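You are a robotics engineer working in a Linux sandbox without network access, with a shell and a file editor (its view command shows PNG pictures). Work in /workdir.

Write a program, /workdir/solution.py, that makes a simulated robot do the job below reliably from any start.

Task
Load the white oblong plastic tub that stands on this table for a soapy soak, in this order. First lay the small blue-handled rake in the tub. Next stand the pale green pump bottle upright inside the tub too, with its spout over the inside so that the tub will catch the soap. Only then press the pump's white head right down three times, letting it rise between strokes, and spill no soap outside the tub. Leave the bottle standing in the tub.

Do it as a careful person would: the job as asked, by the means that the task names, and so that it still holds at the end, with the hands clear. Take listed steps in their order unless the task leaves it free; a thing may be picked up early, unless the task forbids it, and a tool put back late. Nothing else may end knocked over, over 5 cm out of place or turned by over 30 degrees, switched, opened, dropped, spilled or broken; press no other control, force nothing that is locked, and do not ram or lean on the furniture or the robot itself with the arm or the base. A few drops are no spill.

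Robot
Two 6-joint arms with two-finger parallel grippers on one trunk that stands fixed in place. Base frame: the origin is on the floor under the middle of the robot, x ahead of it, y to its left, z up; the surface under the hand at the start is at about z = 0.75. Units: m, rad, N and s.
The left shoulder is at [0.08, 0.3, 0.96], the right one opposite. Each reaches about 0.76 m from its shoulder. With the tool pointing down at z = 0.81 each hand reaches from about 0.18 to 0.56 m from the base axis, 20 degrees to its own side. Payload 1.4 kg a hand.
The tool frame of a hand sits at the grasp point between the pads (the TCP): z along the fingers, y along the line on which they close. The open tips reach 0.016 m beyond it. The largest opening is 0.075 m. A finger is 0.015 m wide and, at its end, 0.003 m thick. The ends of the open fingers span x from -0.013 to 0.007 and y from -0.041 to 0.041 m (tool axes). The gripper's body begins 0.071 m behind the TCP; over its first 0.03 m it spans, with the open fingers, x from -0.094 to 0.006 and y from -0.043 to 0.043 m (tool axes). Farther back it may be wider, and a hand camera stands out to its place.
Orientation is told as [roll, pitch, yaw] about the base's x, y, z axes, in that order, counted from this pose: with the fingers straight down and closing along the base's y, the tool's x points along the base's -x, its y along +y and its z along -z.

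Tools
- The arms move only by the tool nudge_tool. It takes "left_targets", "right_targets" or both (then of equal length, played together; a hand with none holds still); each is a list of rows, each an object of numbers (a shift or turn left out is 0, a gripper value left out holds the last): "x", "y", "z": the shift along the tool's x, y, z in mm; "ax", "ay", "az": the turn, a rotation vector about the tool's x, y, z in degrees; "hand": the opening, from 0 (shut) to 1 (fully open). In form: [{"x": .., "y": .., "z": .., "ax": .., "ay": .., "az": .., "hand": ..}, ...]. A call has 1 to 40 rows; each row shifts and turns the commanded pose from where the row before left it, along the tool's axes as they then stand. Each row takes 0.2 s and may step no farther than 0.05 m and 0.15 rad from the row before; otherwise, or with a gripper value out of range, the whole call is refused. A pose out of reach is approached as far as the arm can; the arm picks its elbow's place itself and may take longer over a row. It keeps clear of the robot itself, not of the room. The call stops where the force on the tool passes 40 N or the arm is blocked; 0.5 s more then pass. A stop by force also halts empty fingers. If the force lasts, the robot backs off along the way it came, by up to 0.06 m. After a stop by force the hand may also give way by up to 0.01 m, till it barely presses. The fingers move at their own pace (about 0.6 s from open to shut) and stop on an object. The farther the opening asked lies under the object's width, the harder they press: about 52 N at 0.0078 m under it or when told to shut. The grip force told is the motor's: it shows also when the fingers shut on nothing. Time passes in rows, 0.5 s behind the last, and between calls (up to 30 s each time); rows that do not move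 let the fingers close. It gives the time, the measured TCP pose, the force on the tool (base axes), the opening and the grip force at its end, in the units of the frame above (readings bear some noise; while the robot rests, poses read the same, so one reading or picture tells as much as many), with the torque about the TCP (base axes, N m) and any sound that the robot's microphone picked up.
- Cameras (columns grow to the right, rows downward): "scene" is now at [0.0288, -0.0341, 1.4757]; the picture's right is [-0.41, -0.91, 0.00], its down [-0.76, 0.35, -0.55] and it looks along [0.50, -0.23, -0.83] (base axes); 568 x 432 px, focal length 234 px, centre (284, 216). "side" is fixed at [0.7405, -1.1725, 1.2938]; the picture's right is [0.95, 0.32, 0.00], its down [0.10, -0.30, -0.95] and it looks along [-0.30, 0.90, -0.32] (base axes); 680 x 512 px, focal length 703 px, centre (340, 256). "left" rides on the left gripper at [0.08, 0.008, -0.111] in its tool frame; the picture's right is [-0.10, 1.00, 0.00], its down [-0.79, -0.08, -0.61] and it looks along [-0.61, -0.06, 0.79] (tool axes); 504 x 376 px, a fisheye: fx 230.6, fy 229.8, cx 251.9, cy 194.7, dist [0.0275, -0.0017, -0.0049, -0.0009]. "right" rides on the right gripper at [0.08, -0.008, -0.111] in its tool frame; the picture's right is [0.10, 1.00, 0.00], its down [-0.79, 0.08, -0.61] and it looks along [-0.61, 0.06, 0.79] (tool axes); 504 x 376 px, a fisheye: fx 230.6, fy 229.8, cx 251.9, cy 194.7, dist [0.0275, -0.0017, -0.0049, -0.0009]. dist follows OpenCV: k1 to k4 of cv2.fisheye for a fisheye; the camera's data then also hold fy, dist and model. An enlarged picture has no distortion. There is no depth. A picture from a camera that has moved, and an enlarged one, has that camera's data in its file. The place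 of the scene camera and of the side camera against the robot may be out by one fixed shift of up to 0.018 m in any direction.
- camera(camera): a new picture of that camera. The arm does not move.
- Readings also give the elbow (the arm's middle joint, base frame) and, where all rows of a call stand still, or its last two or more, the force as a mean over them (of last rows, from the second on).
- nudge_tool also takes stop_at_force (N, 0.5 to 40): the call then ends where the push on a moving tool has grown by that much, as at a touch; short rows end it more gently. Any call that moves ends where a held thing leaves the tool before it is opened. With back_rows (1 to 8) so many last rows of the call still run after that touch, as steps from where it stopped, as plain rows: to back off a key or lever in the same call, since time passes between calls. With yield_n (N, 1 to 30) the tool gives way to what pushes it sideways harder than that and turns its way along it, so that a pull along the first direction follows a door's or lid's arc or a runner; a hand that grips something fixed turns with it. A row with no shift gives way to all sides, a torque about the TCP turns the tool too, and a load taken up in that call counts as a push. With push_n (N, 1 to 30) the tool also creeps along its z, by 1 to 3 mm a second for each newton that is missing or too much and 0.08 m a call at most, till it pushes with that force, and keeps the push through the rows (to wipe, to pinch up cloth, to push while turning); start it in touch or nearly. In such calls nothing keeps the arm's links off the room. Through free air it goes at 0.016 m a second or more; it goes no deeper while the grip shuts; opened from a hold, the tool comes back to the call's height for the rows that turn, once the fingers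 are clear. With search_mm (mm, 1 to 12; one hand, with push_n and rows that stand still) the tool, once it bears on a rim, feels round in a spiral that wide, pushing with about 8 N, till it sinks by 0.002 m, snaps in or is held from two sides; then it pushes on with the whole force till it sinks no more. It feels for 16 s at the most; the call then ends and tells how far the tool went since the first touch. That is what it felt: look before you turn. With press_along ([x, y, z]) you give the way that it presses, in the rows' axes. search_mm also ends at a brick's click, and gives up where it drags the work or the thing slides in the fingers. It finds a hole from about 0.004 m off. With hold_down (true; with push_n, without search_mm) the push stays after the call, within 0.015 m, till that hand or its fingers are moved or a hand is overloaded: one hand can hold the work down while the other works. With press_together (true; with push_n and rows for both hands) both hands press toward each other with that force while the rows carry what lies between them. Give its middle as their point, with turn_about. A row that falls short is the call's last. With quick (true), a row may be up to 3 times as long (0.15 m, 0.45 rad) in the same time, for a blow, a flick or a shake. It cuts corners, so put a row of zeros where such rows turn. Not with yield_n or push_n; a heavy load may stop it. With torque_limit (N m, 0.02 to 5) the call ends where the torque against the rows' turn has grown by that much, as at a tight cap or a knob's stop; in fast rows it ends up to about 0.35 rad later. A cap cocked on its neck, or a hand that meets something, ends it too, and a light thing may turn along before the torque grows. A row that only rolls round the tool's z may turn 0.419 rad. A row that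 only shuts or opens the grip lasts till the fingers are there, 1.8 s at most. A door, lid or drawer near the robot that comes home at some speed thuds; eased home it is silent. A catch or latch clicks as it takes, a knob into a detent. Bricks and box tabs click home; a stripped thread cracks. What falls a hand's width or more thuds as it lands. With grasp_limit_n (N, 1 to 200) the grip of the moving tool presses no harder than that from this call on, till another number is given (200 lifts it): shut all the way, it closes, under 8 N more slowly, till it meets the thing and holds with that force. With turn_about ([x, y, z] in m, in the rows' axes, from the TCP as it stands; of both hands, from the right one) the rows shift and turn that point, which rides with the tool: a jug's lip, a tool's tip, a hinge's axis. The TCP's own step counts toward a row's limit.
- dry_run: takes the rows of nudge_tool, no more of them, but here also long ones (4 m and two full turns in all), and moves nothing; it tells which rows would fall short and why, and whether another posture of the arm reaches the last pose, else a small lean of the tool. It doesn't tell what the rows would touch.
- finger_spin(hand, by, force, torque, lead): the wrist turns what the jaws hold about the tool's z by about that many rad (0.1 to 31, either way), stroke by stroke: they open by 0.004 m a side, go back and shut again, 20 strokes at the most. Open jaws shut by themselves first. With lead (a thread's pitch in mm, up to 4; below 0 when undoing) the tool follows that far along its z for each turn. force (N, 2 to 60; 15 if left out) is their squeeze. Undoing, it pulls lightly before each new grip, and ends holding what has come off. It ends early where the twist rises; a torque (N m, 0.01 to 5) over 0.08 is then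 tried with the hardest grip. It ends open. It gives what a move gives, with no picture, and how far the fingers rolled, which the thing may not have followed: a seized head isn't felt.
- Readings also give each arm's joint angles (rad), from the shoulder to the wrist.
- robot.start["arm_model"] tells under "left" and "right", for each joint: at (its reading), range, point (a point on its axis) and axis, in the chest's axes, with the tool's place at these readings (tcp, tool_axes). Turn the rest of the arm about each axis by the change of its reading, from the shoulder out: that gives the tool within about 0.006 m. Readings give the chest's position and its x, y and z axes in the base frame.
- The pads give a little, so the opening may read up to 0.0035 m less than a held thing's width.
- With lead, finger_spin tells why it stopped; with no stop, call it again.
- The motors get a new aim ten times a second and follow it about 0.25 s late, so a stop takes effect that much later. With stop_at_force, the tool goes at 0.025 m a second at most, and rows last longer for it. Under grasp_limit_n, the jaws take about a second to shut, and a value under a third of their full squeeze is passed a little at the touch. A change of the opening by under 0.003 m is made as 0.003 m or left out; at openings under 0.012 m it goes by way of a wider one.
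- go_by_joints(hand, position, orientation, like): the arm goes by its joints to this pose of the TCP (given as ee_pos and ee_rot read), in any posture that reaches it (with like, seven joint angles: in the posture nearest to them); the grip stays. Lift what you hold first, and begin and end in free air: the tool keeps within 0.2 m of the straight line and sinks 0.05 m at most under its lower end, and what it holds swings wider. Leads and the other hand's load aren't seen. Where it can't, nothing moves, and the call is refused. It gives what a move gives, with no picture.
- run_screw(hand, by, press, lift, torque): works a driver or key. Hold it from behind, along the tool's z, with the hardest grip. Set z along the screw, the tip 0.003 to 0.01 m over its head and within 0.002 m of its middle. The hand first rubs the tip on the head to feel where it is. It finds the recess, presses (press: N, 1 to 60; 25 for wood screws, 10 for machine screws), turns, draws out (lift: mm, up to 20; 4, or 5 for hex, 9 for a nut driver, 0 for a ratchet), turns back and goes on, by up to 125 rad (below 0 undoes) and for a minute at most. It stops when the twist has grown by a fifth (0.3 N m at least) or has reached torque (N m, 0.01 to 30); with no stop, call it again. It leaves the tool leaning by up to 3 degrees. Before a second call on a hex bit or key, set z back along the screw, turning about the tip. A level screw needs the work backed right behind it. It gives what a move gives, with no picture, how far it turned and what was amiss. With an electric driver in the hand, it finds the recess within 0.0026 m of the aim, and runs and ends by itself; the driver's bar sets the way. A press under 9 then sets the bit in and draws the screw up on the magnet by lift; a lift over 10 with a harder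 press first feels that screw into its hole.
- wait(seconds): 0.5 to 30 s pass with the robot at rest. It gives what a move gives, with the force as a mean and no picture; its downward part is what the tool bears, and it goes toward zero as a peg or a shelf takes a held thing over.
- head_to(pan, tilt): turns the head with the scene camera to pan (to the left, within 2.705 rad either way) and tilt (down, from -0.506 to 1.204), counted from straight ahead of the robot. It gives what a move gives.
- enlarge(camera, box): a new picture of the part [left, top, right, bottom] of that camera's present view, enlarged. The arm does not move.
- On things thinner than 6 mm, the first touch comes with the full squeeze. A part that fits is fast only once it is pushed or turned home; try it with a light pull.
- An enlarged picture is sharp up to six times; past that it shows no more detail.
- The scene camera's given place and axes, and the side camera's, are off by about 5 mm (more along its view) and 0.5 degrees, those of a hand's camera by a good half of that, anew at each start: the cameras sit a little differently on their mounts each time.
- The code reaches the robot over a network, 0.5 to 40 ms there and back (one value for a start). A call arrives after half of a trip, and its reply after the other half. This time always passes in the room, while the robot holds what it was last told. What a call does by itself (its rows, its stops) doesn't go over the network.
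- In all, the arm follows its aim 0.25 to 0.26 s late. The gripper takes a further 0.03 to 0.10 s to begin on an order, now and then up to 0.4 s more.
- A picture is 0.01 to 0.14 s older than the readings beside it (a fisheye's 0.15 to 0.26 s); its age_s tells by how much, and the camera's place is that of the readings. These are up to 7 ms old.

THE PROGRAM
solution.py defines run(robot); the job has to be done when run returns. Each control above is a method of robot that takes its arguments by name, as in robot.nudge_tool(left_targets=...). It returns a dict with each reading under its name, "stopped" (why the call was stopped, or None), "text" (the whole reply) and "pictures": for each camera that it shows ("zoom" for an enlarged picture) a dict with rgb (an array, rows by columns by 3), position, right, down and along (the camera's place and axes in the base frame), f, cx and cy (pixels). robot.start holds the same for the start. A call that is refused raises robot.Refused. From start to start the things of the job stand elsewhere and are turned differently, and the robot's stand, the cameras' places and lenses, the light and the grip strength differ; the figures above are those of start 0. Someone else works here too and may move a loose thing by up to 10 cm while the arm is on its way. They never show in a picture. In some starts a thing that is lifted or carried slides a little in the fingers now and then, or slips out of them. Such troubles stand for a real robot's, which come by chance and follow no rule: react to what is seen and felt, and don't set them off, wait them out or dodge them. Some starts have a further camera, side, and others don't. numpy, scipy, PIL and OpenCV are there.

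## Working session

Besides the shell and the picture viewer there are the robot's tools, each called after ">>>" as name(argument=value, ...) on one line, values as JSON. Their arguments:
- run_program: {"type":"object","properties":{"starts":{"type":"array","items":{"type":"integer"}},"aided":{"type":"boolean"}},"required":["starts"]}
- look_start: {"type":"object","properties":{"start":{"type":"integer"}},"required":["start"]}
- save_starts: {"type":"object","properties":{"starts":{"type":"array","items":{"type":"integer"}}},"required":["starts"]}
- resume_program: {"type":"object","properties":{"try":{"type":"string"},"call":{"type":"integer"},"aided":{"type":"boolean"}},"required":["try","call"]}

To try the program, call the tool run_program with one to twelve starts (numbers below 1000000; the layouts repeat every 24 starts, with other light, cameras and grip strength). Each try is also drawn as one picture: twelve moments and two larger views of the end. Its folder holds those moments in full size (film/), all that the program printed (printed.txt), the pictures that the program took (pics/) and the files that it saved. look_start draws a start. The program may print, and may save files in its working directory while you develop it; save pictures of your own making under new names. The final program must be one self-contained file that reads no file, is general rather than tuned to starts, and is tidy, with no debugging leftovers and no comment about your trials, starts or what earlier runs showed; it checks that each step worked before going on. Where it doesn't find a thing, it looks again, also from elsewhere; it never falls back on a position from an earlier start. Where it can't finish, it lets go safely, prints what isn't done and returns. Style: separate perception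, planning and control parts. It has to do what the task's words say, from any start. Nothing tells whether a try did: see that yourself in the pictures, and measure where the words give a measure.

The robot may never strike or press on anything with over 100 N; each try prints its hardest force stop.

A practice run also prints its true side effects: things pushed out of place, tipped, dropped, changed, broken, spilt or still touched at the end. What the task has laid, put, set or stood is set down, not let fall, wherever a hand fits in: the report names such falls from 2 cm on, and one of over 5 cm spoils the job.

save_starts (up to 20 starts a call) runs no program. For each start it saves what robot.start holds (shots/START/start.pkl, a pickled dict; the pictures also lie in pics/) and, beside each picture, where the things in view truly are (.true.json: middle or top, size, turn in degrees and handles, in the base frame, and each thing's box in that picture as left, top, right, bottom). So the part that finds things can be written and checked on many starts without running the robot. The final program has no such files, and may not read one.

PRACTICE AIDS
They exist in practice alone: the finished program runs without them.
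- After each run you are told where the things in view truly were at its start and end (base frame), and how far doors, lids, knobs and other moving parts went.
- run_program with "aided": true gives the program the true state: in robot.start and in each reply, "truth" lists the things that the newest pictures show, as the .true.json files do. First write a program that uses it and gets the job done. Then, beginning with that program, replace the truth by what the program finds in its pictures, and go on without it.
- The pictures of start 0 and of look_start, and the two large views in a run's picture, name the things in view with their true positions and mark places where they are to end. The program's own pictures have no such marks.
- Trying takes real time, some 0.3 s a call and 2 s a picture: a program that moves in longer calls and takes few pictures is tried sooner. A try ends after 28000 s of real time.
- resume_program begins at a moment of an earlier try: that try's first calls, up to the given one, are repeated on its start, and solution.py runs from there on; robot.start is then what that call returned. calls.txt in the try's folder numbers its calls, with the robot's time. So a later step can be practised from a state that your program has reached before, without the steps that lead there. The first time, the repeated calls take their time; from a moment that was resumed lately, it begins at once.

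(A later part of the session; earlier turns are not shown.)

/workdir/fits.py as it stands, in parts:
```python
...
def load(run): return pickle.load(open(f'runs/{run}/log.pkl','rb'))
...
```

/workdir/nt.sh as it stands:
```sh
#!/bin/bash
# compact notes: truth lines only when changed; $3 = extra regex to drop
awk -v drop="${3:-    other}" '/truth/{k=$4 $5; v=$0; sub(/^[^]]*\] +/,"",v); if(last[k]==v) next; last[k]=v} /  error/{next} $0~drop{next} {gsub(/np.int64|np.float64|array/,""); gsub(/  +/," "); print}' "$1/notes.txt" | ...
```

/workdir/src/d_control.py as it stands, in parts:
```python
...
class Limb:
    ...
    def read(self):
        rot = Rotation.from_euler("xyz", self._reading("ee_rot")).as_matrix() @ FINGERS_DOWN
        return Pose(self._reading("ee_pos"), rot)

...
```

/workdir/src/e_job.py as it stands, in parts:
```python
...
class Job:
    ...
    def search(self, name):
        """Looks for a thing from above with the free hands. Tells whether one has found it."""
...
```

>>> run_program(starts=[1,5,10,14,19,22], aided=true)

```text
start 1: the program ran to its end; ended at 318 s after 255 calls; force stops 0; side effects: none; picture: runs/018_start1/film.png
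truly, at the start (base frame, m): brush-cleaning rake middle [0.366, 0.2, 0.757], turned -24.0 degrees; soaking tub top [0.442, -0.165, 0.753], turned -124.0 degrees; refill pump bottle middle [0.489, 0.057, 0.813], turned 173.0 degrees; refill bottle's pump middle [0.49, 0.068, 0.909], slid to -0.0 (shut 0.0, open 0.013); soaking tub middle [0.442, -0.165, 0.787], turned -124.0 degrees; sponge middle [0.6, 0.4, 0.766]; old toothbrush middle [0.61, 0.165, 0.758], turned -10.0 degrees; lilac hairbrush middle [0.656, 0.31, 0.764], turned 3.0 degrees; top left table drawer middle [0.456, 0.436, 0.619], slid to 0.0 (shut 0.0, open 0.344); top right table drawer middle [0.456, -0.444, 0.619], slid to 0.0 (shut 0.0, open 0.344); mint hairbrush middle [0.726, -0.348, 0.764], turned 6.0 degrees; plastic cup middle [0.755, 0.4, 0.8], turned -90.0 degrees; flat hair tangle middle [0.767, -0.345, 0.782]; centre table drawer middle [0.456, -0.005, 0.618], slid to 0.0 (shut 0.0, open 0.344); pink hairbrush middle [0.729, -0.468, 0.764], turned -5.0 degrees; hair dryer plug middle [0.628, 0.625, 0.791], turned -90.0 degrees
truly, at the end (base frame, m): brush-cleaning rake middle [0.462, -0.137, 0.761], turned 56.0 degrees; soaking tub top [0.442, -0.165, 0.753], turned -124.0 degrees; refill pump bottle middle [0.397, -0.232, 0.817], turned 146.0 degrees; refill bottle's pump middle [0.404, -0.223, 0.913], slid to -0.0 (shut 0.0, open 0.013); sponge middle [0.6, 0.4, 0.766]; hair dryer plug middle [0.628, 0.625, 0.791], turned -90.0 degrees; top left table drawer middle [0.456, 0.436, 0.619], slid to 0.0 (shut 0.0, open 0.344); top right table drawer middle [0.456, -0.444, 0.619], slid to 0.0 (shut 0.0, open 0.344)
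truly, parts that move: refill bottle's pump slides from 0 (shut) to 13 (open) mm: -0 at the start, -0 to 13 on the way, -0 at the end; top left table drawer slides from 0 (shut) to 344 (open) mm: 0 at the start, 0 to 0 on the way, 0 at the end; top right table drawer slides from 0 (shut) to 344 (open) mm: 0 at the start, 0 to 0 on the way, 0 at the end; centre table drawer slides from 0 (shut) to 344 (open) mm: 0 at the start, 0 to 0 on the way, 0 at the end; middle left table drawer slides from 0 (shut) to 344 (open) mm: 0 at the start, 0 to 0 on the way, 0 at the end; table cupboard door turns from 0 (shut) to 105 (open) degrees: 0 at the start, 0 to 0 on the way, 0 at the end; middle right table drawer slides from 0 (shut) to 344 (open) mm: 0 at the start, 0 to 0 on the way, 0 at the end
Looking again: dropped.
Looking again: the rake has slipped out of the fingers.
Looking again: dropped.
Looking again: the bottle has slipped out of the fingers.
Looking again: the bottle has slid in the fingers.
Done: rake and bottle are in the tub, and the pump was pressed three times.

start 5: the program ran to its end; ended at 326 s after 251 calls; force stops 0; side effects: none; picture: runs/018_start5/film.png
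truly, at the start (base frame, m): brush-cleaning rake middle [0.449, 0.231, 0.757], turned 88.0 degrees; soaking tub top [0.464, -0.238, 0.753], turned -84.0 degrees; refill pump bottle middle [0.428, 0.054, 0.813], turned 68.0 degrees; refill bottle's pump middle [0.438, 0.05, 0.909], slid to -0.0 (shut 0.0, open 0.013); soaking tub middle [0.464, -0.238, 0.787], turned -84.0 degrees; sponge middle [0.6, 0.35, 0.766]; top left table drawer middle [0.456, 0.386, 0.619], slid to 0.0 (shut 0.0, open 0.344); old toothbrush middle [0.61, 0.115, 0.758], turned -10.0 degrees; lilac hairbrush middle [0.656, 0.26, 0.764], turned 3.0 degrees; top right table drawer middle [0.456, -0.494, 0.619], slid to 0.0 (shut 0.0, open 0.344); hair dryer plug middle [0.628, 0.575, 0.791], turned -90.0 degrees; centre table drawer middle [0.456, -0.055, 0.618], slid to 0.0 (shut 0.0, open 0.344); plastic cup middle [0.755, 0.35, 0.8], turned -90.0 degrees; mint hairbrush middle [0.726, -0.398, 0.764], turned 6.0 degrees; flat hair tangle middle [0.767, -0.395, 0.782]; pink hairbrush middle [0.729, -0.518, 0.764], turned -5.0 degrees
truly, at the end (base frame, m): brush-cleaning rake middle [0.455, -0.188, 0.761], turned 96.0 degrees; soaking tub top [0.459, -0.238, 0.753], turned -84.0 degrees; refill pump bottle middle [0.456, -0.314, 0.817], turned 149.0 degrees; refill bottle's pump middle [0.461, -0.304, 0.913], slid to -0.0 (shut 0.0, open 0.013); soaking tub middle [0.459, -0.238, 0.787], turned -84.0 degrees; top right table drawer middle [0.456, -0.494, 0.619], slid to 0.0 (shut 0.0, open 0.344); hair dryer plug middle [0.628, 0.575, 0.791], turned -90.0 degrees; sponge middle [0.6, 0.35, 0.766]; top left table drawer middle [0.456, 0.386, 0.619], slid to 0.0 (shut 0.0, open 0.344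)
truly, parts that move: refill bottle's pump slides from 0 (shut) to 13 (open) mm: -0 at the start, -0 to 13 on the way, -0 at the end; top left table drawer slides from 0 (shut) to 344 (open) mm: 0 at the start, 0 to 0 on the way, 0 at the end; top right table drawer slides from 0 (shut) to 344 (open) mm: 0 at the start, 0 to 0 on the way, 0 at the end; centre table drawer slides from 0 (shut) to 344 (open) mm: 0 at the start, 0 to 0 on the way, 0 at the end; middle left table drawer slides from 0 (shut) to 344 (open) mm: 0 at the start, 0 to 0 on the way, 0 at the end; hair dryer switch slides from 0 (shut) to 24 (open) mm: -0 at the start, -0 to -0 on the way, -0 at the end; table cupboard door turns from 0 (shut) to 105 (open) degrees: 0 at the start, 0 to 0 on the way, 0 at the end; middle right table drawer slides from 0 (shut) to 344 (open) mm: 0 at the start, 0 to 0 on the way, 0 at the end
Looking again: dropped.
Looking again: the rake has slipped out of the fingers.
Looking again: the fingers have missed the rake.
Looking again: the bottle has slid in the fingers.
Done: rake and bottle are in the tub, and the pump was pressed three times.

start 10: the program ran to its end; ended at 256 s after 197 calls; force stops 0; side effects: none; picture: runs/018_start10/film.png
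truly, at the start (base frame, m): brush-cleaning rake middle [0.431, 0.257, 0.757], turned 150.0 degrees; soaking tub top [0.439, -0.18, 0.753], turned 132.0 degrees; refill pump bottle middle [0.459, 0.034, 0.813], turned 56.0 degrees; refill bottle's pump middle [0.468, 0.028, 0.909], slid to -0.0 (shut 0.0, open 0.013); soaking tub middle [0.439, -0.18, 0.787], turned 132.0 degrees; sponge middle [0.6, 0.4, 0.766]; old toothbrush middle [0.61, 0.165, 0.758], turned -10.0 degrees; lilac hairbrush middle [0.656, 0.31, 0.764], turned 3.0 degrees; top right table drawer middle [0.456, -0.444, 0.619], slid to 0.0 (shut 0.0, open 0.344); top left table drawer middle [0.456, 0.436, 0.619], slid to 0.0 (shut 0.0, open 0.344); mint hairbrush middle [0.726, -0.348, 0.764], turned 6.0 degrees; plastic cup middle [0.755, 0.4, 0.8], turned -90.0 degrees; flat hair tangle middle [0.767, -0.345, 0.782]; pink hairbrush middle [0.729, -0.468, 0.764], turned -5.0 degrees; centre table drawer middle [0.456, -0.005, 0.618], slid to 0.0 (shut 0.0, open 0.344); hair dryer plug middle [0.628, 0.625, 0.791], turned -90.0 degrees
truly, at the end (base frame, m): brush-cleaning rake middle [0.465, -0.21, 0.761], turned -47.0 degrees; soaking tub top [0.439, -0.18, 0.753], turned 132.0 degrees; refill pump bottle middle [0.394, -0.134, 0.817], turned 42.0 degrees; refill bottle's pump middle [0.401, -0.142, 0.913], slid to -0.0 (shut 0.0, open 0.013); hair dryer plug middle [0.628, 0.625, 0.791], turned -90.0 degrees; sponge middle [0.6, 0.4, 0.766]; top right table drawer middle [0.456, -0.444, 0.619], slid to 0.0 (shut 0.0, open 0.344); soaking tub middle [0.439, -0.18, 0.787], turned 132.0 degrees; top left table drawer middle [0.456, 0.436, 0.619], slid to 0.0 (shut 0.0, open 0.344)
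truly, parts that move: refill bottle's pump slides from 0 (shut) to 13 (open) mm: -0 at the start, -0 to 13 on the way, -0 at the end; top right table drawer slides from 0 (shut) to 344 (open) mm: 0 at the start, 0 to 0 on the way, 0 at the end; top left table drawer slides from 0 (shut) to 344 (open) mm: 0 at the start, 0 to 0 on the way, 0 at the end; centre table drawer slides from 0 (shut) to 344 (open) mm: 0 at the start, 0 to 0 on the way, 0 at the end; middle left table drawer slides from 0 (shut) to 344 (open) mm: 0 at the start, 0 to 0 on the way, 0 at the end; middle right table drawer slides from 0 (shut) to 344 (open) mm: 0 at the start, 0 to 0 on the way, 0 at the end
Looking again: dropped.
Looking again: the rake has slipped out of the fingers.
Done: rake and bottle are in the tub, and the pump was pressed three times.

start 14: the program ran to its end; ended at 209 s after 142 calls; force stops 1, the hardest at 40 N; side effects: soap tipped; soap was dropped, not set down; refill pump bottle was let fall 16 cm into its place; picture: runs/018_start14/film.png
truly, at the start (base frame, m): brush-cleaning rake middle [0.289, 0.098, 0.757], turned -161.0 degrees; soaking tub top [0.418, -0.138, 0.753], turned 110.0 degrees; refill pump bottle middle [0.426, 0.074, 0.813], turned 137.0 degrees; refill bottle's pump middle [0.434, 0.082, 0.909], slid to -0.0 (shut 0.0, open 0.013); soaking tub middle [0.418, -0.138, 0.787], turned 110.0 degrees; sponge middle [0.55, 0.4, 0.766]; old toothbrush middle [0.56, 0.165, 0.758], turned -10.0 degrees; lilac hairbrush middle [0.606, 0.31, 0.764], turned 3.0 degrees; top left table drawer middle [0.406, 0.436, 0.619], slid to 0.0 (shut 0.0, open 0.344); top right table drawer middle [0.406, -0.444, 0.619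], slid to 0.0 (shut 0.0, open 0.344); mint hairbrush middle [0.676, -0.348, 0.764], turned 6.0 degrees; plastic cup middle [0.705, 0.4, 0.8], turned -90.0 degrees; flat hair tangle middle [0.717, -0.345, 0.782]; pink hairbrush middle [0.679, -0.468, 0.764], turned -5.0 degrees; round hair tangle middle [0.756, -0.338, 0.782]; hair dryer plug middle [0.578, 0.625, 0.791], turned -90.0 degrees
truly, at the end (base frame, m): brush-cleaning rake middle [0.394, -0.083, 0.761], turned -33.0 degrees; soaking tub top [0.406, -0.142, 0.753], turned 108.0 degrees; refill pump bottle middle [0.406, -0.187, 0.791], turned -1.0 degrees; refill bottle's pump middle [0.383, -0.094, 0.791], slid to -0.0 (shut 0.0, open 0.013); hair dryer plug middle [0.578, 0.625, 0.791], turned -90.0 degrees; sponge middle [0.55, 0.4, 0.766]; top left table drawer middle [0.406, 0.436, 0.619], slid to 0.0 (shut 0.0, open 0.344); top right table drawer middle [0.406, -0.444, 0.619], slid to 0.0 (shut 0.0, open 0.344); spray bottle trigger middle [0.703, 0.645, 0.975], turned to -0.0 degrees (shut 0.0, open 20.0); soaking tub middle [0.406, -0.142, 0.787], turned 108.0 degrees
truly, parts that move: refill bottle's pump slides from 0 (shut) to 13 (open) mm: -0 at the start, -0 to -0 on the way, -0 at the end; top left table drawer slides from 0 (shut) to 344 (open) mm: 0 at the start, 0 to 0 on the way, 0 at the end; top right table drawer slides from 0 (shut) to 344 (open) mm: 0 at the start, 0 to 0 on the way, 0 at the end; spray bottle trigger turns from 0 (shut) to 20 (open) degrees: -0 at the start, -0 to -0 on the way, -0 at the end; centre table drawer slides from 0 (shut) to 344 (open) mm: 0 at the start, 0 to 0 on the way, 0 at the end; middle left table drawer slides from 0 (shut) to 344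 (open) mm: 0 at the start, 0 to 0 on the way, 0 at the end
Looking again: the left arm was stopped: stopped in row 1 (left hand): the force on the tool passed its limit at 40 N (the readings are from after the stop); the commanded pose is now the measured one.
Looking again: dropped.
Looking again: the rake has slipped out of the fingers.
Looking again: dropped.
Looking again: the bottle has slipped out of the fingers.
Stopped: the bottle is nowhere to be seen. Not done: stand the bottle in the tub; press the pump (0 of 3 strokes made).

start 19: the program ran to its end; ended at 214 s after 159 calls; force stops 0; side effects: none; picture: runs/018_start19/film.png
truly, at the start (base frame, m): brush-cleaning rake middle [0.351, 0.122, 0.757], turned -22.0 degrees; soaking tub top [0.461, -0.145, 0.753], turned 179.0 degrees; refill pump bottle middle [0.495, 0.03, 0.813], turned -4.0 degrees; refill bottle's pump middle [0.494, 0.019, 0.909], slid to -0.0 (shut 0.0, open 0.013); soaking tub middle [0.461, -0.145, 0.787], turned 179.0 degrees; sponge middle [0.6, 0.4, 0.766]; old toothbrush middle [0.61, 0.165, 0.758], turned -10.0 degrees; lilac hairbrush middle [0.656, 0.31, 0.764], turned 3.0 degrees; top left table drawer middle [0.456, 0.436, 0.619], slid to 0.0 (shut 0.0, open 0.344); top right table drawer middle [0.456, -0.444, 0.619], slid to 0.0 (shut 0.0, open 0.344); mint hairbrush middle [0.726, -0.348, 0.764], turned 6.0 degrees; plastic cup middle [0.755, 0.4, 0.8], turned -90.0 degrees; centre table drawer middle [0.456, -0.005, 0.618], slid to 0.0 (shut 0.0, open 0.344); pink hairbrush middle [0.729, -0.468, 0.764], turned -5.0 degrees; hair dryer plug middle [0.628, 0.625, 0.791], turned -90.0 degrees; round hair tangle middle [0.806,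 -0.338, 0.782]
truly, at the end (base frame, m): brush-cleaning rake middle [0.494, -0.146, 0.761], turned -1.0 degrees; soaking tub top [0.461, -0.145, 0.753], turned 179.0 degrees; refill pump bottle middle [0.388, -0.128, 0.817], turned 65.0 degrees; refill bottle's pump middle [0.398, -0.132, 0.913], slid to -0.0 (shut 0.0, open 0.013); top right table drawer middle [0.456, -0.444, 0.619], slid to 0.0 (shut 0.0, open 0.344); sponge middle [0.6, 0.4, 0.766]; hair dryer plug middle [0.628, 0.625, 0.791], turned -90.0 degrees; top left table drawer middle [0.456, 0.436, 0.619], slid to 0.0 (shut 0.0, open 0.344); soaking tub middle [0.461, -0.145, 0.787], turned 179.0 degrees
truly, parts that move: refill bottle's pump slides from 0 (shut) to 13 (open) mm: -0 at the start, -0 to 13 on the way, -0 at the end; top left table drawer slides from 0 (shut) to 344 (open) mm: 0 at the start, 0 to 0 on the way, 0 at the end; top right table drawer slides from 0 (shut) to 344 (open) mm: 0 at the start, 0 to 0 on the way, 0 at the end; centre table drawer slides from 0 (shut) to 344 (open) mm: 0 at the start, 0 to 0 on the way, 0 at the end
Looking again: dropped.
Looking again: the rake has slipped out of the fingers.
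Done: rake and bottle are in the tub, and the pump was pressed three times.

start 22: the program ran to its end; ended at 301 s after 228 calls; force stops 0; side effects: none; picture: runs/018_start22/film.png
truly, at the start (base frame, m): brush-cleaning rake middle [0.343, 0.275, 0.757], turned 91.0 degrees; soaking tub top [0.466, -0.088, 0.753], turned -1.0 degrees; refill pump bottle middle [0.503, 0.099, 0.813], turned -22.0 degrees; refill bottle's pump middle [0.499, 0.089, 0.909], slid to -0.0 (shut 0.0, open 0.013); soaking tub middle [0.466, -0.088, 0.787], turned -1.0 degrees; old toothbrush middle [0.61, 0.215, 0.758], turned -10.0 degrees; sponge middle [0.6, 0.45, 0.766]; top right table drawer middle [0.456, -0.394, 0.619], slid to 0.0 (shut 0.0, open 0.344); lilac hairbrush middle [0.656, 0.36, 0.764], turned 3.0 degrees; top left table drawer middle [0.456, 0.486, 0.619], slid to 0.0 (shut 0.0, open 0.344); mint hairbrush middle [0.726, -0.298, 0.764], turned 6.0 degrees; centre table drawer middle [0.456, 0.045, 0.618], slid to 0.0 (shut 0.0, open 0.344); flat hair tangle middle [0.767, -0.295, 0.782]; pink hairbrush middle [0.729, -0.418, 0.764], turned -5.0 degrees; plastic cup middle [0.755, 0.45, 0.8], turned -90.0 degrees; long hair tangle middle [0.774, -0.417, 0.782]
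truly, at the end (base frame, m): brush-cleaning rake middle [0.512, -0.088, 0.761], turned -1.0 degrees; refill pump bottle middle [0.394, -0.086, 0.817], turned 89.0 degrees; refill bottle's pump middle [0.405, -0.086, 0.913], slid to -0.0 (shut 0.0, open 0.013); sponge middle [0.6, 0.45, 0.766]; top left table drawer middle [0.456, 0.486, 0.619], slid to 0.0 (shut 0.0, open 0.344); top right table drawer middle [0.456, -0.394, 0.619], slid to 0.0 (shut 0.0, open 0.344); hair dryer plug middle [0.628, 0.675, 0.791], turned -90.0 degrees
truly, parts that move: refill bottle's pump slides from 0 (shut) to 13 (open) mm: -0 at the start, -0 to 13 on the way, -0 at the end; top right table drawer slides from 0 (shut) to 344 (open) mm: 0 at the start, 0 to 0 on the way, 0 at the end; top left table drawer slides from 0 (shut) to 344 (open) mm: 0 at the start, 0 to 0 on the way, 0 at the end; centre table drawer slides from 0 (shut) to 344 (open) mm: 0 at the start, 0 to 0 on the way, 0 at the end; middle left table drawer slides from 0 (shut) to 344 (open) mm: 0 at the start, 0 to 0 on the way, 0 at the end; table cupboard door turns from 0 (shut) to 105 (open) degrees: 0 at the start, 0 to 0 on the way, 0 at the end
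Looking again: dropped.
Looking again: the rake has slipped out of the fingers.
Done: rake and bottle are in the tub, and the pump was pressed three times.
```

```bash
cd /workdir && python an.py 018; ./nt.sh runs/018_start14 170 | head -50
```

```text
018_start1 rL0 rL0 rR0 bR35 bR28 bR28 | unloc 0 / 40 | minshare {'r': 0.91, 't': 0.92, 'b': 0.85} held 0.97 maxshift 43 | press 6 [-1.0, -2.0, -12.0] pump ['0.013', '0.013', '0.013'] | sought 0 resync 0 t [255 316.7]
      [27 38.6] HOOK drop rake (0.3196,0.1917,0.7890 y-3.4 t0.3)
      [29 41.1] UPSET dropped
      [30 42.1] UPSET the rake has slipped out of the fingers
      [132 175.9] HOOK drop bottle (0.4561,0.0528,0.8206 y82.3 t2.8)
      [134 178.3] UPSET dropped
      [135 179.3] UPSET the bottle has slipped out of the fingers
      [164 214.1] UPSET the bottle has slid in the fingers
018_start5 rL0 rL0 rL0 rR0 bR28 bR35 | unloc 0 / 42 | minshare {'r': 0.98, 't': 0.97, 'b': 0.87} held 0.96 maxshift 20 | press 6 [-1.0, 1.0, -14.0] pump ['0.013', '0.013', '0.013'] | sought 0 resync 0 t [251 324.2]
      [27 39.5] HOOK drop rake (0.2893,0.2540,0.8200 y85.8 t0.9)
      [29 42.1] UPSET dropped
      [30 43.1] UPSET the rake has slipped out of the fingers
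      [51 77.0] UPSET the fingers have missed the rake
      [161 221.3] UPSET the bottle has slid in the fingers
018_start10 rL0 rL0 rR10 bL35 | unloc 0 / 33 | minshare {'r': 0.86, 't': 0.92, 'b': 0.9} held 0.94 maxshift 7 | press 6 [-3.0, -1.0, -17.0] pump ['0.013', '0.013', '0.013'] | sought 0 resync 0 t [197 254.2]
      [27 38.4] HOOK drop rake (0.3878,0.2466,0.8145 y150.1 t2.9)
      [29 41.2] UPSET dropped
      [30 42.2] UPSET the rake has slipped out of the fingers
018_start14 rL10 rL10 rL10 bR20 | unloc 0 / 26 | minshare {'r': 0.82, 't': 0.92, 'b': 0.99} held 0.97 maxshift 6 | press 0  pump [] | sought 0 resync 3 t [141 204.1]
      [26 39.3] STOPPED stopped in row 1 (left hand): the force on the tool passed its limit at 40 N (the readings are from after the stop); the commanded p
      [26 39.3] UPSET the left arm was stopped: stopped in row 1 (left hand): the force on the tool passed its limit at 40 N (the readings are from after th
      [50 82.7] HOOK drop rake (0.3230,0.1693,0.8887 y-66.6 t1.0)
      [51 83.8] SOUND ['heard: thud']
      [52 84.9] UPSET dropped
      [53 85.9] UPSET the rake has slipped out of the fingers
      [118 173.1] HOOK drop bottle (0.4362,-0.2526,0.9028 y8.9 t3.5)
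      [120 175.9] UPSET dropped
      [121 176.9] UPSET the bottle has slipped out of the fingers
      [128 181.2]  missing ['bottle']
018_start19 rR10 rR0 bL35 | unloc 1 / 26 | minshare {'r': 0.89, 't': 0.95, 'b': 0.89} held 0.99 maxshift 4 | press 6 [-1.0, -1.0, -14.0] pump ['0.013', '0.013', '0.013'] | sought 0 resync 0 t [159 212.0]
      [27 41.3] HOOK drop rake (0.2901,0.0800,0.8401 y-22.3 t1.3)
      [29 43.8] UPSET dropped
      [30 44.9] UPSET the rake has slipped out of the fingers
018_start22 rL0 rL10 rR10 bL28 bR20 | unloc 0 / 37 | minshare {'r': 0.92, 't': 0.91, 'b': 0.87} held 0.96 maxshift 5 | press 6 [-0.0, -0.0, -16.0] pump ['0.013', '0.013', '0.013'] | sought 0 resync 0 t [228 298.9]
      [27 40.3] HOOK drop rake (0.3526,0.1748,0.7920 y65.5 t0.0)
      [29 43.4] UPSET dropped
      [30 44.4] UPSET the rake has slipped out of the fingers
[8 11.6] truth g rake [0.289, 0.098, 0.757] -161.0 0 [0.75, 0.764]
[8 11.6] truth bottle [0.426, 0.074, 0.813] 137.0 0 [0.75, 0.877]
[12 11.6] way bottle (0.4161,0.0588,0.7500 y47.2 t0.0) 0.0 3.45
[13 11.6] way rake (0.3002,0.0897,0.7500 y-160.6 t0.0) 0.0 2.54
[13 11.6] survey {'tub': '(0.4092,-0.1540,0.7500 y109.8 t0.0)', 'bottle': '(0.4161,0.0588,0.7500 y47.2 t0.0)', 'rake': '(0.3002,0.0897,0.7500 y-160.6 t0.0)'} missing []
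[13 11.6] plan rake 3.4577533436658037 0 1 (0.0028,0.0000,0.0183 y180.0 t170.0)
[16 27.1] truth ng tub [0.418, -0.138, 0.787] 110.0 0 [0.75, 0.825]
[16 27.1] look left True ((295), 360) tool (0.2932,0.0649,0.9713 y19.0 t168.5)
[18 29.7] look left True ((189), 255) tool (0.2955,0.0870,0.8567 y19.4 t168.9)
[18 29.7] refit rake (0.2981,0.0892,0.7500 y-160.4 t0.0) 1.0 94 [-2.2 -0.4 0. ]
[18 29.7] way rake (0.2981,0.0892,0.7500 y-160.4 t0.0) 2.54 1.39
[21 32.9] look left True ((122), 180) tool (0.2977,0.0881,0.8053 y19.6 t169.6)
[21 32.9] refit rake (0.2980,0.0892,0.7500 y-160.2 t0.0) 1.0 93 [-0.1 -0. 0. ]
[21 32.9] way rake (0.2980,0.0892,0.7500 y-160.2 t0.0) 3.93 2.19
[25 38.4] at grasp (0.0023,0.0018,-0.0039 y0.1 t1.0)
[26 39.3] STOPPED stopped in row 1 (left hand): the force on the tool passed its limit at 40 N (the readings are from after the stop); the commanded pose is now the measu
left_ee_pos: [0.302, 0.1158, 0.763]
left_ee_rot: [-0.019, 0.16, -2.777]
left_wrist_force: [-0.3, -0.2, 0.5]
left_mean force: [-4.82, -0.2, 17.42]
left_torque: [0.04, -0.01, 0.01]
left_finger_gap: 0.0316
left_finger_force: 0.1
left_joint angles: [0.873, 0.426, 0.0, 2.342, 0.339, 1.728, -1.906]
left_elbow: [0.143, 0.2011, 1.2]
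right_ee_pos: [0.2797, -0.52, 0.9784]
right_ee_rot: [-0.005,
[26 39.3] UPSET the left arm was stopped: stopped in row 1 (left hand): the force on the tool passed its limit at 40 N (the readings are from after the stop); the command
[29 48.1] truth g rake [0.288, 0.101, 0.757] -160.0 0 [0.75, 0.764]
[33 48.1] way bottle (0.4161,0.0588,0.7500 y47.1 t0.0) 3.45 3.41
[34 48.1] way rake (0.2993,0.0931,0.7500 y-160.4 t0.0) 4.0 2.5
[34 48.1] survey {'tub': '(0.4092,-0.1540,0.7500 y109.8 t0.0)', 'bottle': '(0.4161,0.0588,0.7500 y47.1 t0.0)', 'rake': '(0.2993,0.0931,0.7500 y-160.4 t0.0)'} missing []
[34 48.1] plan rake 3.560877488425251 0 1 (0.0028,0.0000,0.0183 y180.0 t170.0)
[37 62.7] look left True ((270), 328) tool (0.3006,0.0932,0.9539 y20.6 t171.8)
[39 65.1] look left True ((170), 235) tool (0.2961,0.0896,0.8553 y19.8 t170.7)
[39 65.1] refit rake (0.2971,0.0926,0.7500 y-160.0 t0.0) 1.0 94 [-2.2 -0.6 0. ]
[39 65.1] way rake (0.2971,0.0926,0.7500 y-160.0 t0.0) 4.0 1.51
[42 68.3] look left True ((106), 163) tool (0.2952,0.0884,0.8034 y20.1 t170.5)
[42 68.3] refit rake (0.2971,0.0927,0.7500 y-160.2 t0.0) 1.0 93 [-0.1 0.1 0. ]
[42 68.3] way rake (0.2971,0.0927,0.7500 y-160.2 t0.0) 4.0 2.29
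[46 73.7] at grasp (0.0011,0.0036,-0.0039 y0.3 t0.7)
[49 76.5] truth g rake [0.287, 0.104, 0.796] -160.0 1 [0.788, 0.804]
[49 76.5] look left True ((149), 217) tool (0.2936,0.0932,0.8120 y19.8 t170.1)
[49 76.5] held ('(0.2954,0.0958,0.7849 y-159.7 t0.2)', (1.0), 40, ([-0.3, -2.2, -5.5, -0. , 0.4, 0.5])) gap 0.0169
[49 76.5] place (0.4200,0.3000,0.7500 y100.0 t0.0) 0.04
[50 82.7] HOOK drop rake (0.3230,0.1693,0.8887 y-66.6 t1.0)
[51 83.8] SOUND ['heard: thud']
[52 84.9] UPSET dropped
[53 85.9] UPSET the rake has slipped out of the fingers
[56 91.3] truth g rake [0.341, 0.166, 0.757] -68.0 0 [0.75, 0.764]
```

View /workdir/runs/018_start14/film.png

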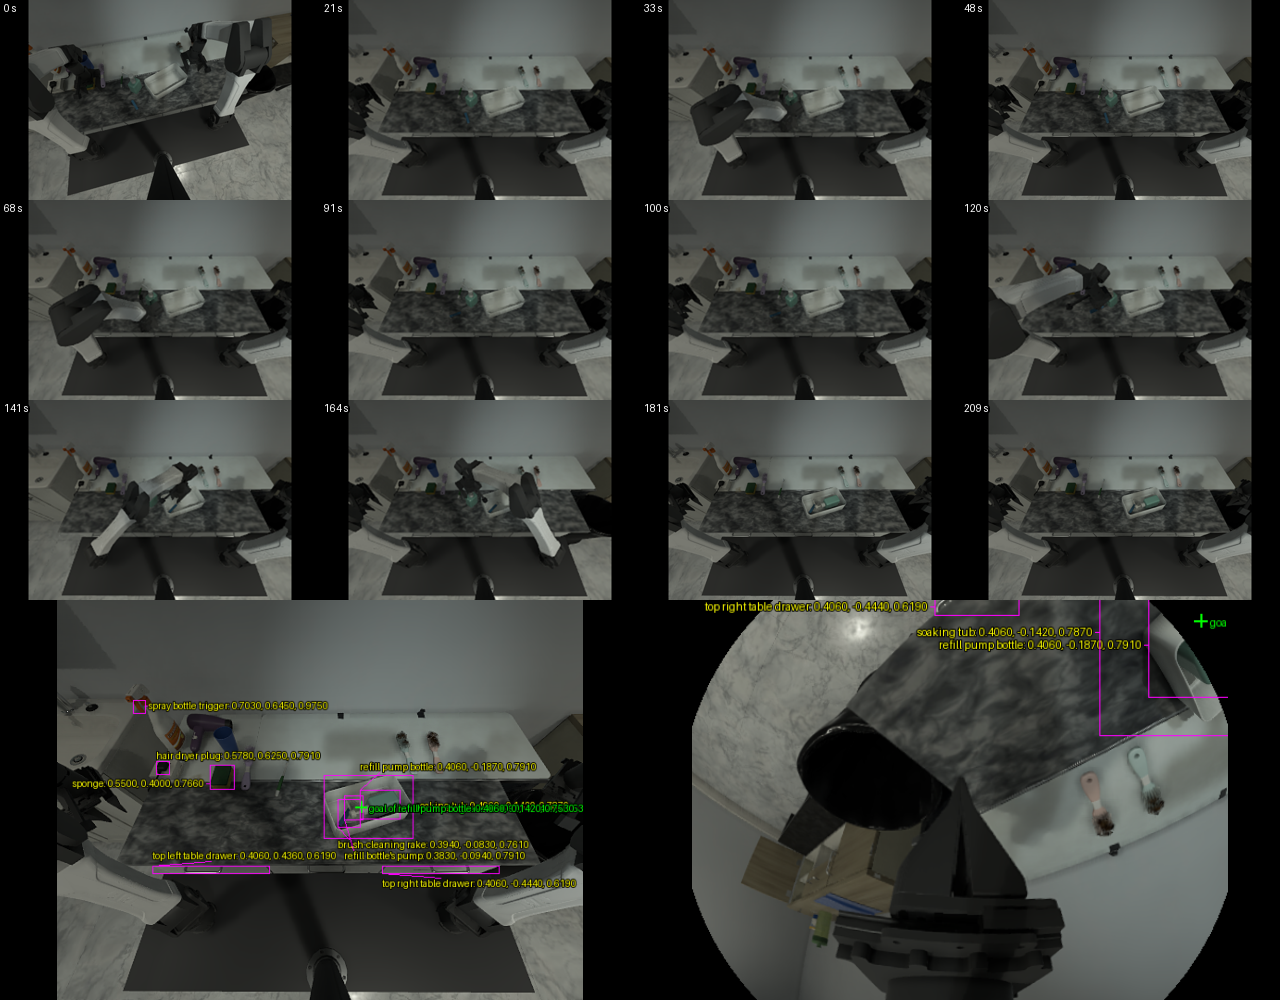

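```bash
cd /workdir && cat > t18.py <<'E'
import glob,pickle,re,numpy as np,sys
rows=[]
for d in sorted(sum([glob.glob(f'runs/{a}*') for a in sys.argv[1:]],[])):
    try: L=pickle.load(open(d+'/log.pkl','rb'))
    except Exception as e: continue
    calls={l['n']:l for l in L if l['kind']=='call'}
    N=open(d+'/notes.txt').read().split('\n')
    name=None
    for i,l in enumerate(N):
        if '] plan' in l: name=l.split()[3]
        if 'at grasp' in l and name=='rake':
            n=int(l[1:].split()[0]); z=float(l.split('(')[1].split(',')[2].split()[0])
            c=calls[n]; side='left' if 'left_targets' in c['arguments'] else 'right'
            k=n
            while calls[k-1]['control']=='nudge_tool': k-=1
            fz=[calls[j]['reply'][side+'_wrist_force'][2] for j in range(k,n+2)]
            zs=[round(1000*calls[j]['reply'][side+'_ee_pos'][2]-750,1) for j in range(k,n+2)]
            held=next((m for m in N[i:i+12] if '  held' in m),'')
            h=re.search(r'array\(\[(.*?)\]',held)
            print(d[5:],side[0],'miss',round(z*1000,1),'fz',fz,'z',zs,'held',h and h[1].replace(' ','').split(',')[:3])
E
python t18.py 014 018 017
```

```text
014_start100 l miss 0.4 fz [1.4, 1.5, 1.3] z [24.6, 20.7, 20.4] held ['0.4', '1.', '-3.5']
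014_start100 r miss 0.1 fz [1.3, 2.0, 2.3] z [23.8, 18.7, 18.2] held ['1.8', '0.8', '-3.6']
014_start101 l miss -2.6 fz [2.1, 4.4, 4.9, 4.6, 5.4] z [19.5, 17.9, 17.6, 17.4, 17.0] held ['0.3', '-2.4', '-3.5']
014_start101 r miss -0.2 fz [2.0, 2.0, 1.8] z [25.3, 19.3, 19.5] held ['-2.2', '1.7', '-3.6']
014_start102 l miss 0.8 fz [2.4, 2.3, 2.1] z [21.5, 14.6, 14.6] held ['0.3', '0.', '-2.2']
014_start102 r miss -2.8 fz [1.1, 4.3, 5.3, 5.3, 6.8] z [22.7, 19.0, 18.9, 18.8, 18.2] held ['0.8', '0.7', '-0.3']
014_start103 l miss -0.3 fz [1.9, 1.3, 2.0] z [20.0, 17.3, 17.2] held ['-0.5', '0.4', '-1.']
014_start103 r miss -1.7 fz [1.4, 3.6, 2.6] z [32.3, 25.6, 26.1] held ['-5.3', '1.7', '-3.8']
014_start104 r miss -1.6 fz [0.7, 2.4, 2.8] z [28.9, 23.0, 22.9] held ['-2.5', '-1.9', '-3.8']
014_start105 r miss -2.1 fz [1.7, 2.6, 3.8, 3.3, 4.9] z [26.4, 20.1, 19.9, 19.8, 19.9] held ['-3.5', '-1.2', '-3.1']
014_start106 l miss 1.0 fz [1.4, 0.7, 1.1, 1.5] z [23.3, 15.5, 16.3, 16.7] held ['-1.6', '1.8', '-2.4']
014_start106 r miss -0.2 fz [1.8, 1.2, 1.6] z [31.6, 23.8, 23.7] held ['3.1', '0.7', '-4.3']
014_start107 l miss -2.9 fz [1.8, 2.8, 4.0, 5.7, 5.8] z [18.7, 15.6, 15.3, 15.1, 15.1] held ['-0.9', '-2.3', '-4.4']
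014_start107 r miss -1.5 fz [1.8, 2.4, 2.4] z [24.8, 18.3, 18.3] held ['4.3', '1.1', '-2.4']
014_start108 l miss 0.5 fz [1.2, 1.6, 3.4] z [23.3, 19.2, 19.1] held ['-2.5', '-2.6', '-3.9']
014_start108 r miss -4.5 fz [2.7, 3.4, 5.0, 6.1, 7.7] z [22.5, 21.1, 20.7, 20.4, 20.6] held ['3.5', '1.7', '-4.7']
014_start109 l miss 0.4 fz [1.1, 1.7, 1.5] z [23.3, 19.4, 18.7] held ['-2.9', '-1.5', '-3.8']
014_start110 l miss -2.2 fz [1.2, 5.7, 7.1, 8.8, 8.5] z [13.2, 12.7, 12.4, 12.2, 12.2] held ['1.4', '-2.3', '-3.2']
014_start110 l miss -2.4 fz [2.2, 3.5, 5.1, 6.6, 6.7] z [17.3, 15.1, 15.0, 14.8, 14.6] held ['1.2', '-1.3', '-3.2']
014_start111 r miss -0.5 fz [1.4, 2.7, 1.9] z [24.4, 18.7, 18.5] held ['1.9', '-0.1', '-4.4']
017_start13 l miss 0.8 fz [1.0, 2.8, 1.6] z [22.7, 18.5, 18.6] held ['-3.', '-0.6', '-3.5']
017_start13 r miss -1.8 fz [1.6, 2.0, 3.0] z [27.1, 21.9, 22.0] held ['2.6', '-1.1', '-1.9']
017_start18 l miss 1.5 fz [1.5, 1.4, 1.0] z [26.6, 20.8, 20.8] held ['-2.3', '-0.2', '-2.5']
017_start18 r miss -0.2 fz [1.0, 2.4, 1.9] z [32.2, 23.5, 23.6] held ['4.6', '-2.9', '-3.7']
017_start2 l miss -1.4 fz [0.9, 2.5, 3.0] z [20.5, 15.3, 15.3] held ['-0.9', '-0.2', '-3.9']
017_start2 l miss -1.1 fz [2.1, 4.0, 3.5] z [17.1, 15.0, 15.1] held ['-0.7', '0.3', '-3.7']
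017_start2 r miss -3.1 fz [1.0, 3.8, 4.8, 5.9, 5.5] z [24.1, 20.5, 20.3, 20.1, 20.2] held ['3.7', '-1.4', '-2.']
017_start21 l miss -1.7 fz [-0.6, -0.4] z [26.9, 26.7] held ['1.7', '4.', '-1.8']
017_start21 r miss -2.4 fz [1.7, 3.8, 3.7, 3.9, 5.5] z [24.9, 20.1, 19.9, 19.8, 19.7] held ['-3.9', '-2.3', '-3.8']
017_start23 l miss 1.2 fz [1.9, 1.7, 0.6] z [26.4, 20.7, 20.5] held ['3.2', '2.9', '-4.']
017_start7 l miss -1.0 fz [1.6, 1.0, 1.4] z [20.7, 17.2, 16.5] held ['0.8', '0.9', '-2.4']
017_start7 l miss 0.4 fz [1.9, 3.4, 2.4] z [21.2, 16.1, 15.8] held ['0.9', '0.5', '-3.5']
017_start7 r miss 1.5 fz [3.4, 1.8, 0.9] z [37.9, 27.8, 27.2] held ['-5.1', '-1.', '-3.5']
018_start1 l miss -0.9 fz [0.9, 3.3, 3.1] z [19.2, 15.6, 15.6] held ['0.5', '-0.6', '-1.1']
018_start1 l miss -1.3 fz [1.8, 2.6, 3.2] z [19.3, 16.5, 16.1] held ['-0.3', '-0.9', '-2.']
018_start1 r miss -4.1 fz [2.0, 4.2, 4.8, 5.3, 6.6] z [20.0, 18.7, 18.7, 18.7, 18.0] held ['2.', '6.7', '-4.']
018_start10 l miss -0.0 fz [1.3, 3.2, 2.9] z [22.7, 15.7, 15.4] held ['-1.2', '1.9', '-3.4']
018_start10 l miss 0.2 fz [2.5, 2.8, 2.2] z [21.3, 15.2, 15.2] held ['-1.4', '2.2', '-4.2']
018_start10 r miss 1.6 fz [1.5, 0.7, 2.2] z [31.3, 24.2, 24.1] held ['4.1', '3.6', '-4.3']
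018_start14 l miss -3.9 fz [6.2, 10.1, 14.1, 17.1, 0.5] z [12.9, 12.6, 12.1, 11.7, 13.0] held None
018_start14 l miss -3.9 fz [5.6, 10.3, 13.6, 17.8, 17.8] z [13.3, 12.9, 12.6, 12.4, 11.6] held ['-0.3', '-2.2', '-5.5']
018_start14 l miss -1.8 fz [3.5, 4.4, 7.0, 8.2, 8.3] z [15.5, 15.5, 15.6, 15.5, 15.2] held ['-0.2', '-2.', '-3.5']
018_start19 r miss 1.3 fz [2.7, 1.9, 3.4] z [30.0, 21.7, 21.9] held ['1.2', '-1.4', '-3.9']
018_start19 r miss 0.7 fz [1.2, 1.7, 1.6] z [25.2, 18.4, 18.2] held ['0.', '-0.1', '-4.1']
018_start22 l miss -1.1 fz [1.2, 2.4, 3.6] z [19.3, 16.5, 16.0] held ['-1.7', '1.8', '-4.1']
018_start22 l miss -0.7 fz [1.4, 3.1, 2.6] z [20.8, 16.9, 16.8] held ['1.6', '1.1', '-2.6']
018_start22 r miss 1.3 fz [3.2, 0.8, 0.9] z [29.6, 21.4, 21.0] held ['1.1', '2.4', '-3.1']
018_start5 l miss 0.4 fz [2.3, 4.0, 3.4] z [23.6, 18.0, 17.9] held ['0.4', '2.8', '-1.8']
018_start5 l miss 0.1 fz [2.2, 2.8, 4.5] z [20.9, 17.5, 17.5] held None
018_start5 l miss -0.1 fz [2.3, 2.8, 3.1] z [20.3, 17.7, 17.7] held ['-0.', '1.6', '-1.6']
018_start5 r miss -0.7 fz [1.4, 3.1, 2.7] z [24.4, 19.0, 19.1] held ['-3.', '-2.9', '-3.8']
```

```bash
cd /workdir && ./nt.sh runs/018_start5 170 | sed -n 18,50p; python - <<'E'
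import pickle
L=pickle.load(open('/workdir/runs/018_start5/log.pkl','rb'))
for l in L:
    if l['kind']=='call' and 45<=l['n']<=51: print(l['n'],l['control'],str(l['arguments'])[:80],{k[5:]:v for k,v in l['reply'].items() if k in('left_ee_pos','left_finger_gap','left_finger_force','left_wrist_force')})
E
sed -i "s/name=='rake'/name==sys.argv[1]/; s/sys.argv\[1:\]/sys.argv[2:]/" t18.py; python t18.py bottle 014 017 018 | cut -c1-150
```

```text
[26 35.2] held ('(0.4441,0.2227,0.7859 y85.6 t0.9)', (1.0), 35, ([ 0.4, 2.8, -1.8, -0.1, -0.3, -1.8])) gap 0.0172
[26 35.2] place (0.3200,0.0300,0.7500 y-80.0 t0.0) 0.04
[27 39.5] HOOK drop rake (0.2893,0.2540,0.8200 y85.8 t0.9)
[29 42.1] UPSET dropped
[30 43.1] UPSET the rake has slipped out of the fingers
[33 47.9] truth g rake [0.287, 0.26, 0.757] 87.0 0 [0.75, 0.764]
[37 47.9] way bottle (0.4277,0.0640,0.7500 y-23.5 t0.0) 4.0 4.01
[38 47.9] way rake (0.2863,0.2531,0.7500 y86.4 t0.0) 0.0 3.23
[38 47.9] survey {'tub': '(0.4584,-0.2297,0.7500 y94.8 t0.0)', 'bottle': '(0.4277,0.0640,0.7500 y-23.5 t0.0)', 'rake': '(0.2863,0.2531,0.7500 y86.4 t0.0)'} missing []
[38 47.9] plan rake 2.5310671488714047 0 2 (0.0000,0.0000,0.0175 y180.0 t180.0)
[41 58.5] look left True ((288), 313) tool (0.2858,0.2548,0.9539 y-93.5 t179.5)
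[43 60.8] look left True ((197), 218) tool (0.2889,0.2547,0.8547 y-93.6 t179.5)
[43 60.8] refit rake (0.2862,0.2532,0.7500 y86.9 t0.0) 1.0 92 [-0.1 0.1 0. ]
[43 60.8] way rake (0.2862,0.2532,0.7500 y86.9 t0.0) 3.23 1.17
[46 63.8] look left True ((149), 175) tool (0.2889,0.2544,0.8048 y-93.1 t179.5)
[46 63.8] refit rake (0.2861,0.2534,0.7500 y86.7 t0.0) 1.0 90 [-0.1 0.2 0. ]
[46 63.8] way rake (0.2861,0.2534,0.7500 y86.7 t0.0) 4.0 2.14
[48 67.4] at grasp (-0.0003,-0.0006,0.0001 y0.1 t0.1)
[51 77.0] UPSET the fingers have missed the rake
[58 81.6] way bottle (0.4278,0.0640,0.7500 y-23.4 t0.0) 4.0 4.08
[59 81.6] way rake (0.2864,0.2532,0.7500 y86.4 t0.0) 4.0 3.3
[59 81.6] survey {'tub': '(0.4584,-0.2297,0.7500 y94.8 t0.0)', 'bottle': '(0.4278,0.0640,0.7500 y-23.4 t0.0)', 'rake': '(0.2864,0.2532,0.7500 y86.4 t0.0)'} missing []
[59 81.6] plan rake 2.528356367198941 0 2 (0.0000,0.0000,0.0175 y180.0 t180.0)
[62 93.3] look left True ((279), 302) tool (0.2879,0.2550,0.9502 y-93.6 t179.5)
[64 95.6] look left True ((197), 220) tool (0.2898,0.2554,0.8552 y-93.7 t179.3)
[64 95.6] refit rake (0.2863,0.2532,0.7500 y86.8 t0.0) 1.0 92 [-0.1 0. 0. ]
[64 95.6] way rake (0.2863,0.2532,0.7500 y86.8 t0.0) 4.0 1.09
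[67 98.6] look left True ((151), 175) tool (0.2889,0.2555,0.8050 y-93.4 t179.4)
[67 98.6] refit rake (0.2862,0.2531,0.7500 y86.6 t0.0) 1.0 90 [-0.1 -0.1 0. ]
[67 98.6] way rake (0.2862,0.2531,0.7500 y86.6 t0.0) 4.0 2.26
[69 102.2] at grasp (-0.0009,-0.0001,-0.0001 y0.2 t0.2)
[72 104.8] truth g rake [0.282, 0.26, 0.8] 87.0 1 [0.792, 0.807]
[72 104.8] look left True ((177), 200) tool (0.2835,0.2539,0.8105 y-93.5 t179.0)
45 nudge_tool {'left_targets': [{'x': -0.15069083434232633, 'y': 0.5335937020317094, 'z': 12.7 {'ee_pos': [0.2873, 0.239, 0.8049], 'wrist_force': [-1.2, -0.3, 1.5], 'finger_gap': 0.0502, 'finger_force': 0.0}
46 camera {'camera': 'left'} {}
47 nudge_tool {'left_targets': [{'x': -0.22894344656476662, 'y': 0.5365078575651494, 'z': 11.3 {'ee_pos': [0.2862, 0.239, 0.7709], 'wrist_force': [-0.8, 0.2, 2.2], 'finger_gap': 0.0502, 'finger_force': 0.0}
48 nudge_tool {'left_targets': [{'x': 1.1434494342499046, 'y': 1.6066355921889874, 'z': 3.3168 {'ee_pos': [0.2852, 0.2382, 0.7675], 'wrist_force': [0.3, 0.3, 2.8], 'finger_gap': 0.0502, 'finger_force': 0.1}
49 nudge_tool {'left_targets': [{'hand': 0.0}, {'x': 0.0}]} {'ee_pos': [0.2842, 0.2379, 0.7675], 'wrist_force': [-4.6, 1.2, 4.5], 'finger_gap': 0.0377, 'finger_force': 49.9}
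50 nudge_tool {'left_targets': [{'hand': 0.6666666666666667}, {'x': 0.0}]} {'ee_pos': [0.2759, 0.2389, 0.7683], 'wrist_force': [-1.9, 0.7, 4.4], 'finger_gap': 0.0494, 'finger_force': 0.0}
51 nudge_tool {'left_targets': [{'x': 0.030726563229943604, 'y': -0.7894465629567082, 'z': -14 {'ee_pos': [0.2823, 0.2391, 0.85], 'wrist_force': [-0.8, -0.4, -1.8], 'finger_gap': 0.0494, 'finger_force': 0.1}
014_start100 r miss 0.0 fz [-0.6, -1.0, 0.6] z [122.7, 120.1, 120.3] held ['0.1', '0.2', '-0.1']
014_start101 r miss 2.1 fz [0.7, 0.0, 0.0] z [134.1, 124.7, 124.7] held ['-1.3', '-0.3', '-44.9']
014_start101 r miss 0.8 fz [-0.3, -1.4, -1.0, 0.4] z [123.1, 124.0, 125.5, 127.2] held ['-1.3', '-2.7', '-3.4']
014_start102 l miss 1.1 fz [1.8, 1.0, 0.5] z [133.7, 124.6, 123.2] held ['2.2', '-2.7', '-1.4']
014_start102 r miss 1.1 fz [1.0, -0.5, 0.7] z [133.9, 127.1, 127.1] held ['-0.2', '-3.6', '-1.']
014_start103 l miss 0.4 fz [1.9, 0.9, 0.9] z [133.3, 125.0, 123.0] held ['-0.4', '0.', '1.4']
014_start103 r miss -0.2 fz [0.4, 0.6, -0.3] z [132.6, 130.9, 130.3] held ['0.1', '0.4', '0.3']
014_start104 l miss 0.7 fz [-0.4, -0.4, -0.1] z [125.0, 120.7, 120.9] held ['0.1', '2.9', '1.']
014_start104 r miss 1.3 fz [1.5, 1.3, 1.5] z [136.3, 128.6, 128.5] held ['1.1', '1.6', '-0.2']
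014_start105 l miss -0.3 fz [-0.4, 0.2, 0.1] z [138.3, 140.2, 140.7] held ['1.', '1.3', '-1.']
014_start106 l miss -0.1 fz [1.2, 1.3, 1.4] z [132.8, 125.8, 125.8] held ['-1.8', '0.4', '-1.5']
014_start106 r miss 3.1 fz [0.6, 0.2, 0.9, -1.0, 0.1] z [139.6, 130.7, 130.6, 130.5, 130.1] held ['0.7', '0.3', '0.3']
014_start107 l miss 0.2 fz [1.3, 0.0, 1.3] z [129.9, 124.0, 122.5] held ['-1.', '-3.4', '-3.']
014_start107 r miss -0.0 fz [-0.5, -0.6, 0.6] z [126.1, 123.3, 123.1] held ['0.', '0.3', '0.7']
014_start108 l miss 0.0 fz [2.1, 1.3, 2.7] z [132.2, 125.1, 124.9] held ['0.3', '1.1', '-0.8']
014_start109 r miss -0.0 fz [0.4, -0.2, 0.9] z [133.6, 128.4, 128.9] held ['0.5', '0.', '0.']
014_start110 r miss 0.1 fz [-0.5, 0.4, 1.9] z [129.3, 128.0, 127.7] held ['0.4', '0.7', '-0.5']
014_start110 r miss 0.9 fz [-0.1, -0.4, 1.1] z [128.2, 126.5, 126.5] held ['-0.3', '0.1', '1.']
014_start111 r miss 0.2 fz [-1.0, -0.5, 1.1] z [130.6, 127.4, 128.0] held ['1.1', '1.8', '-1.3']
017_start13 l miss 1.8 fz [1.6, 0.5, 0.5] z [135.0, 127.9, 127.9] held ['1.4', '0.2', '-1.5']
017_start18 l miss 1.5 fz [1.9, 0.9, -0.1, 1.2] z [138.6, 129.8, 130.8, 130.5] held ['1.4', '0.3', '-0.9']
017_start18 r miss 0.8 fz [1.4, 1.6, 1.8] z [134.9, 128.3, 128.0] held ['0.7', '-1.2', '-2.2']
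017_start2 r miss -0.2 fz [1.2, 0.5, 0.0] z [129.0, 127.4, 127.2] held ['-0.6', '-2.4', '0.1']
017_start21 r miss 1.5 fz [1.3, 1.5, 0.5] z [131.8, 122.4, 121.6] held ['0.5', '0.2', '-1.5']
017_start23 l miss 1.0 fz [2.3, 1.4, 1.5] z [137.6, 130.2, 130.2] held ['1.8', '1.3', '-2.5']
017_start7 l miss 1.7 fz [1.6, 0.6, -1.2, 1.3] z [133.2, 121.7, 122.8, 123.1] held ['-1.2', '-0.5', '-0.8']
017_start7 r miss 1.0 fz [1.1, 0.6, 1.3] z [143.4, 134.8, 134.3] held ['0.2', '0.1', '0.3']
018_start1 r miss -0.1 fz [-1.3, -1.6, -0.1] z [125.8, 122.5, 122.6] held ['0.7', '-0.5', '-0.7']
018_start1 r miss 1.0 fz [1.9, 1.6, 1.3, 0.0] z [129.5, 125.4, 121.1, 120.0] held ['-5.6', '5.2', '-42.2']
018_start1 r miss 0.4 fz [-1.3, -0.2, 1.5] z [125.0, 120.9, 121.8] held ['0.4', '-1.1', '0.7']
018_start10 l miss 1.0 fz [-0.2, -0.2, 0.3] z [127.7, 124.9, 125.1] held ['1.6', '-1.1', '-1.8']
018_start14 r miss 0.5 fz [0.3, 1.0, 0.1] z [130.6, 127.1, 125.9] held ['0.9', '0.7', '-1.6']
018_start19 l miss -0.4 fz [2.3, -1.1, -0.5, 0.8] z [134.7, 123.6, 128.2, 128.1] held ['1.4', '-0.7', '-0.4']
018_start22 l miss 2.0 fz [2.5, 1.4, 0.2, -0.3, -0.2] z [136.4, 125.0, 124.9, 125.8, 126.0] held ['0.2', '-0.3', '-0.2']
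018_start22 r miss 1.3 fz [1.3, 0.0, 0.2] z [138.6, 129.9, 128.1] held ['1.7', '1.9', '-0.4']
018_start5 r miss 1.1 fz [1.8, 0.9, 0.2] z [133.7, 124.9, 124.8] held ['-4.2', '3.7', '-18.9']
018_start5 r miss 0.7 fz [2.3, 0.3, -1.0, 0.2] z [132.2, 123.6, 125.1, 125.5] held ['-0.6', '2.6', '-6.5']
```

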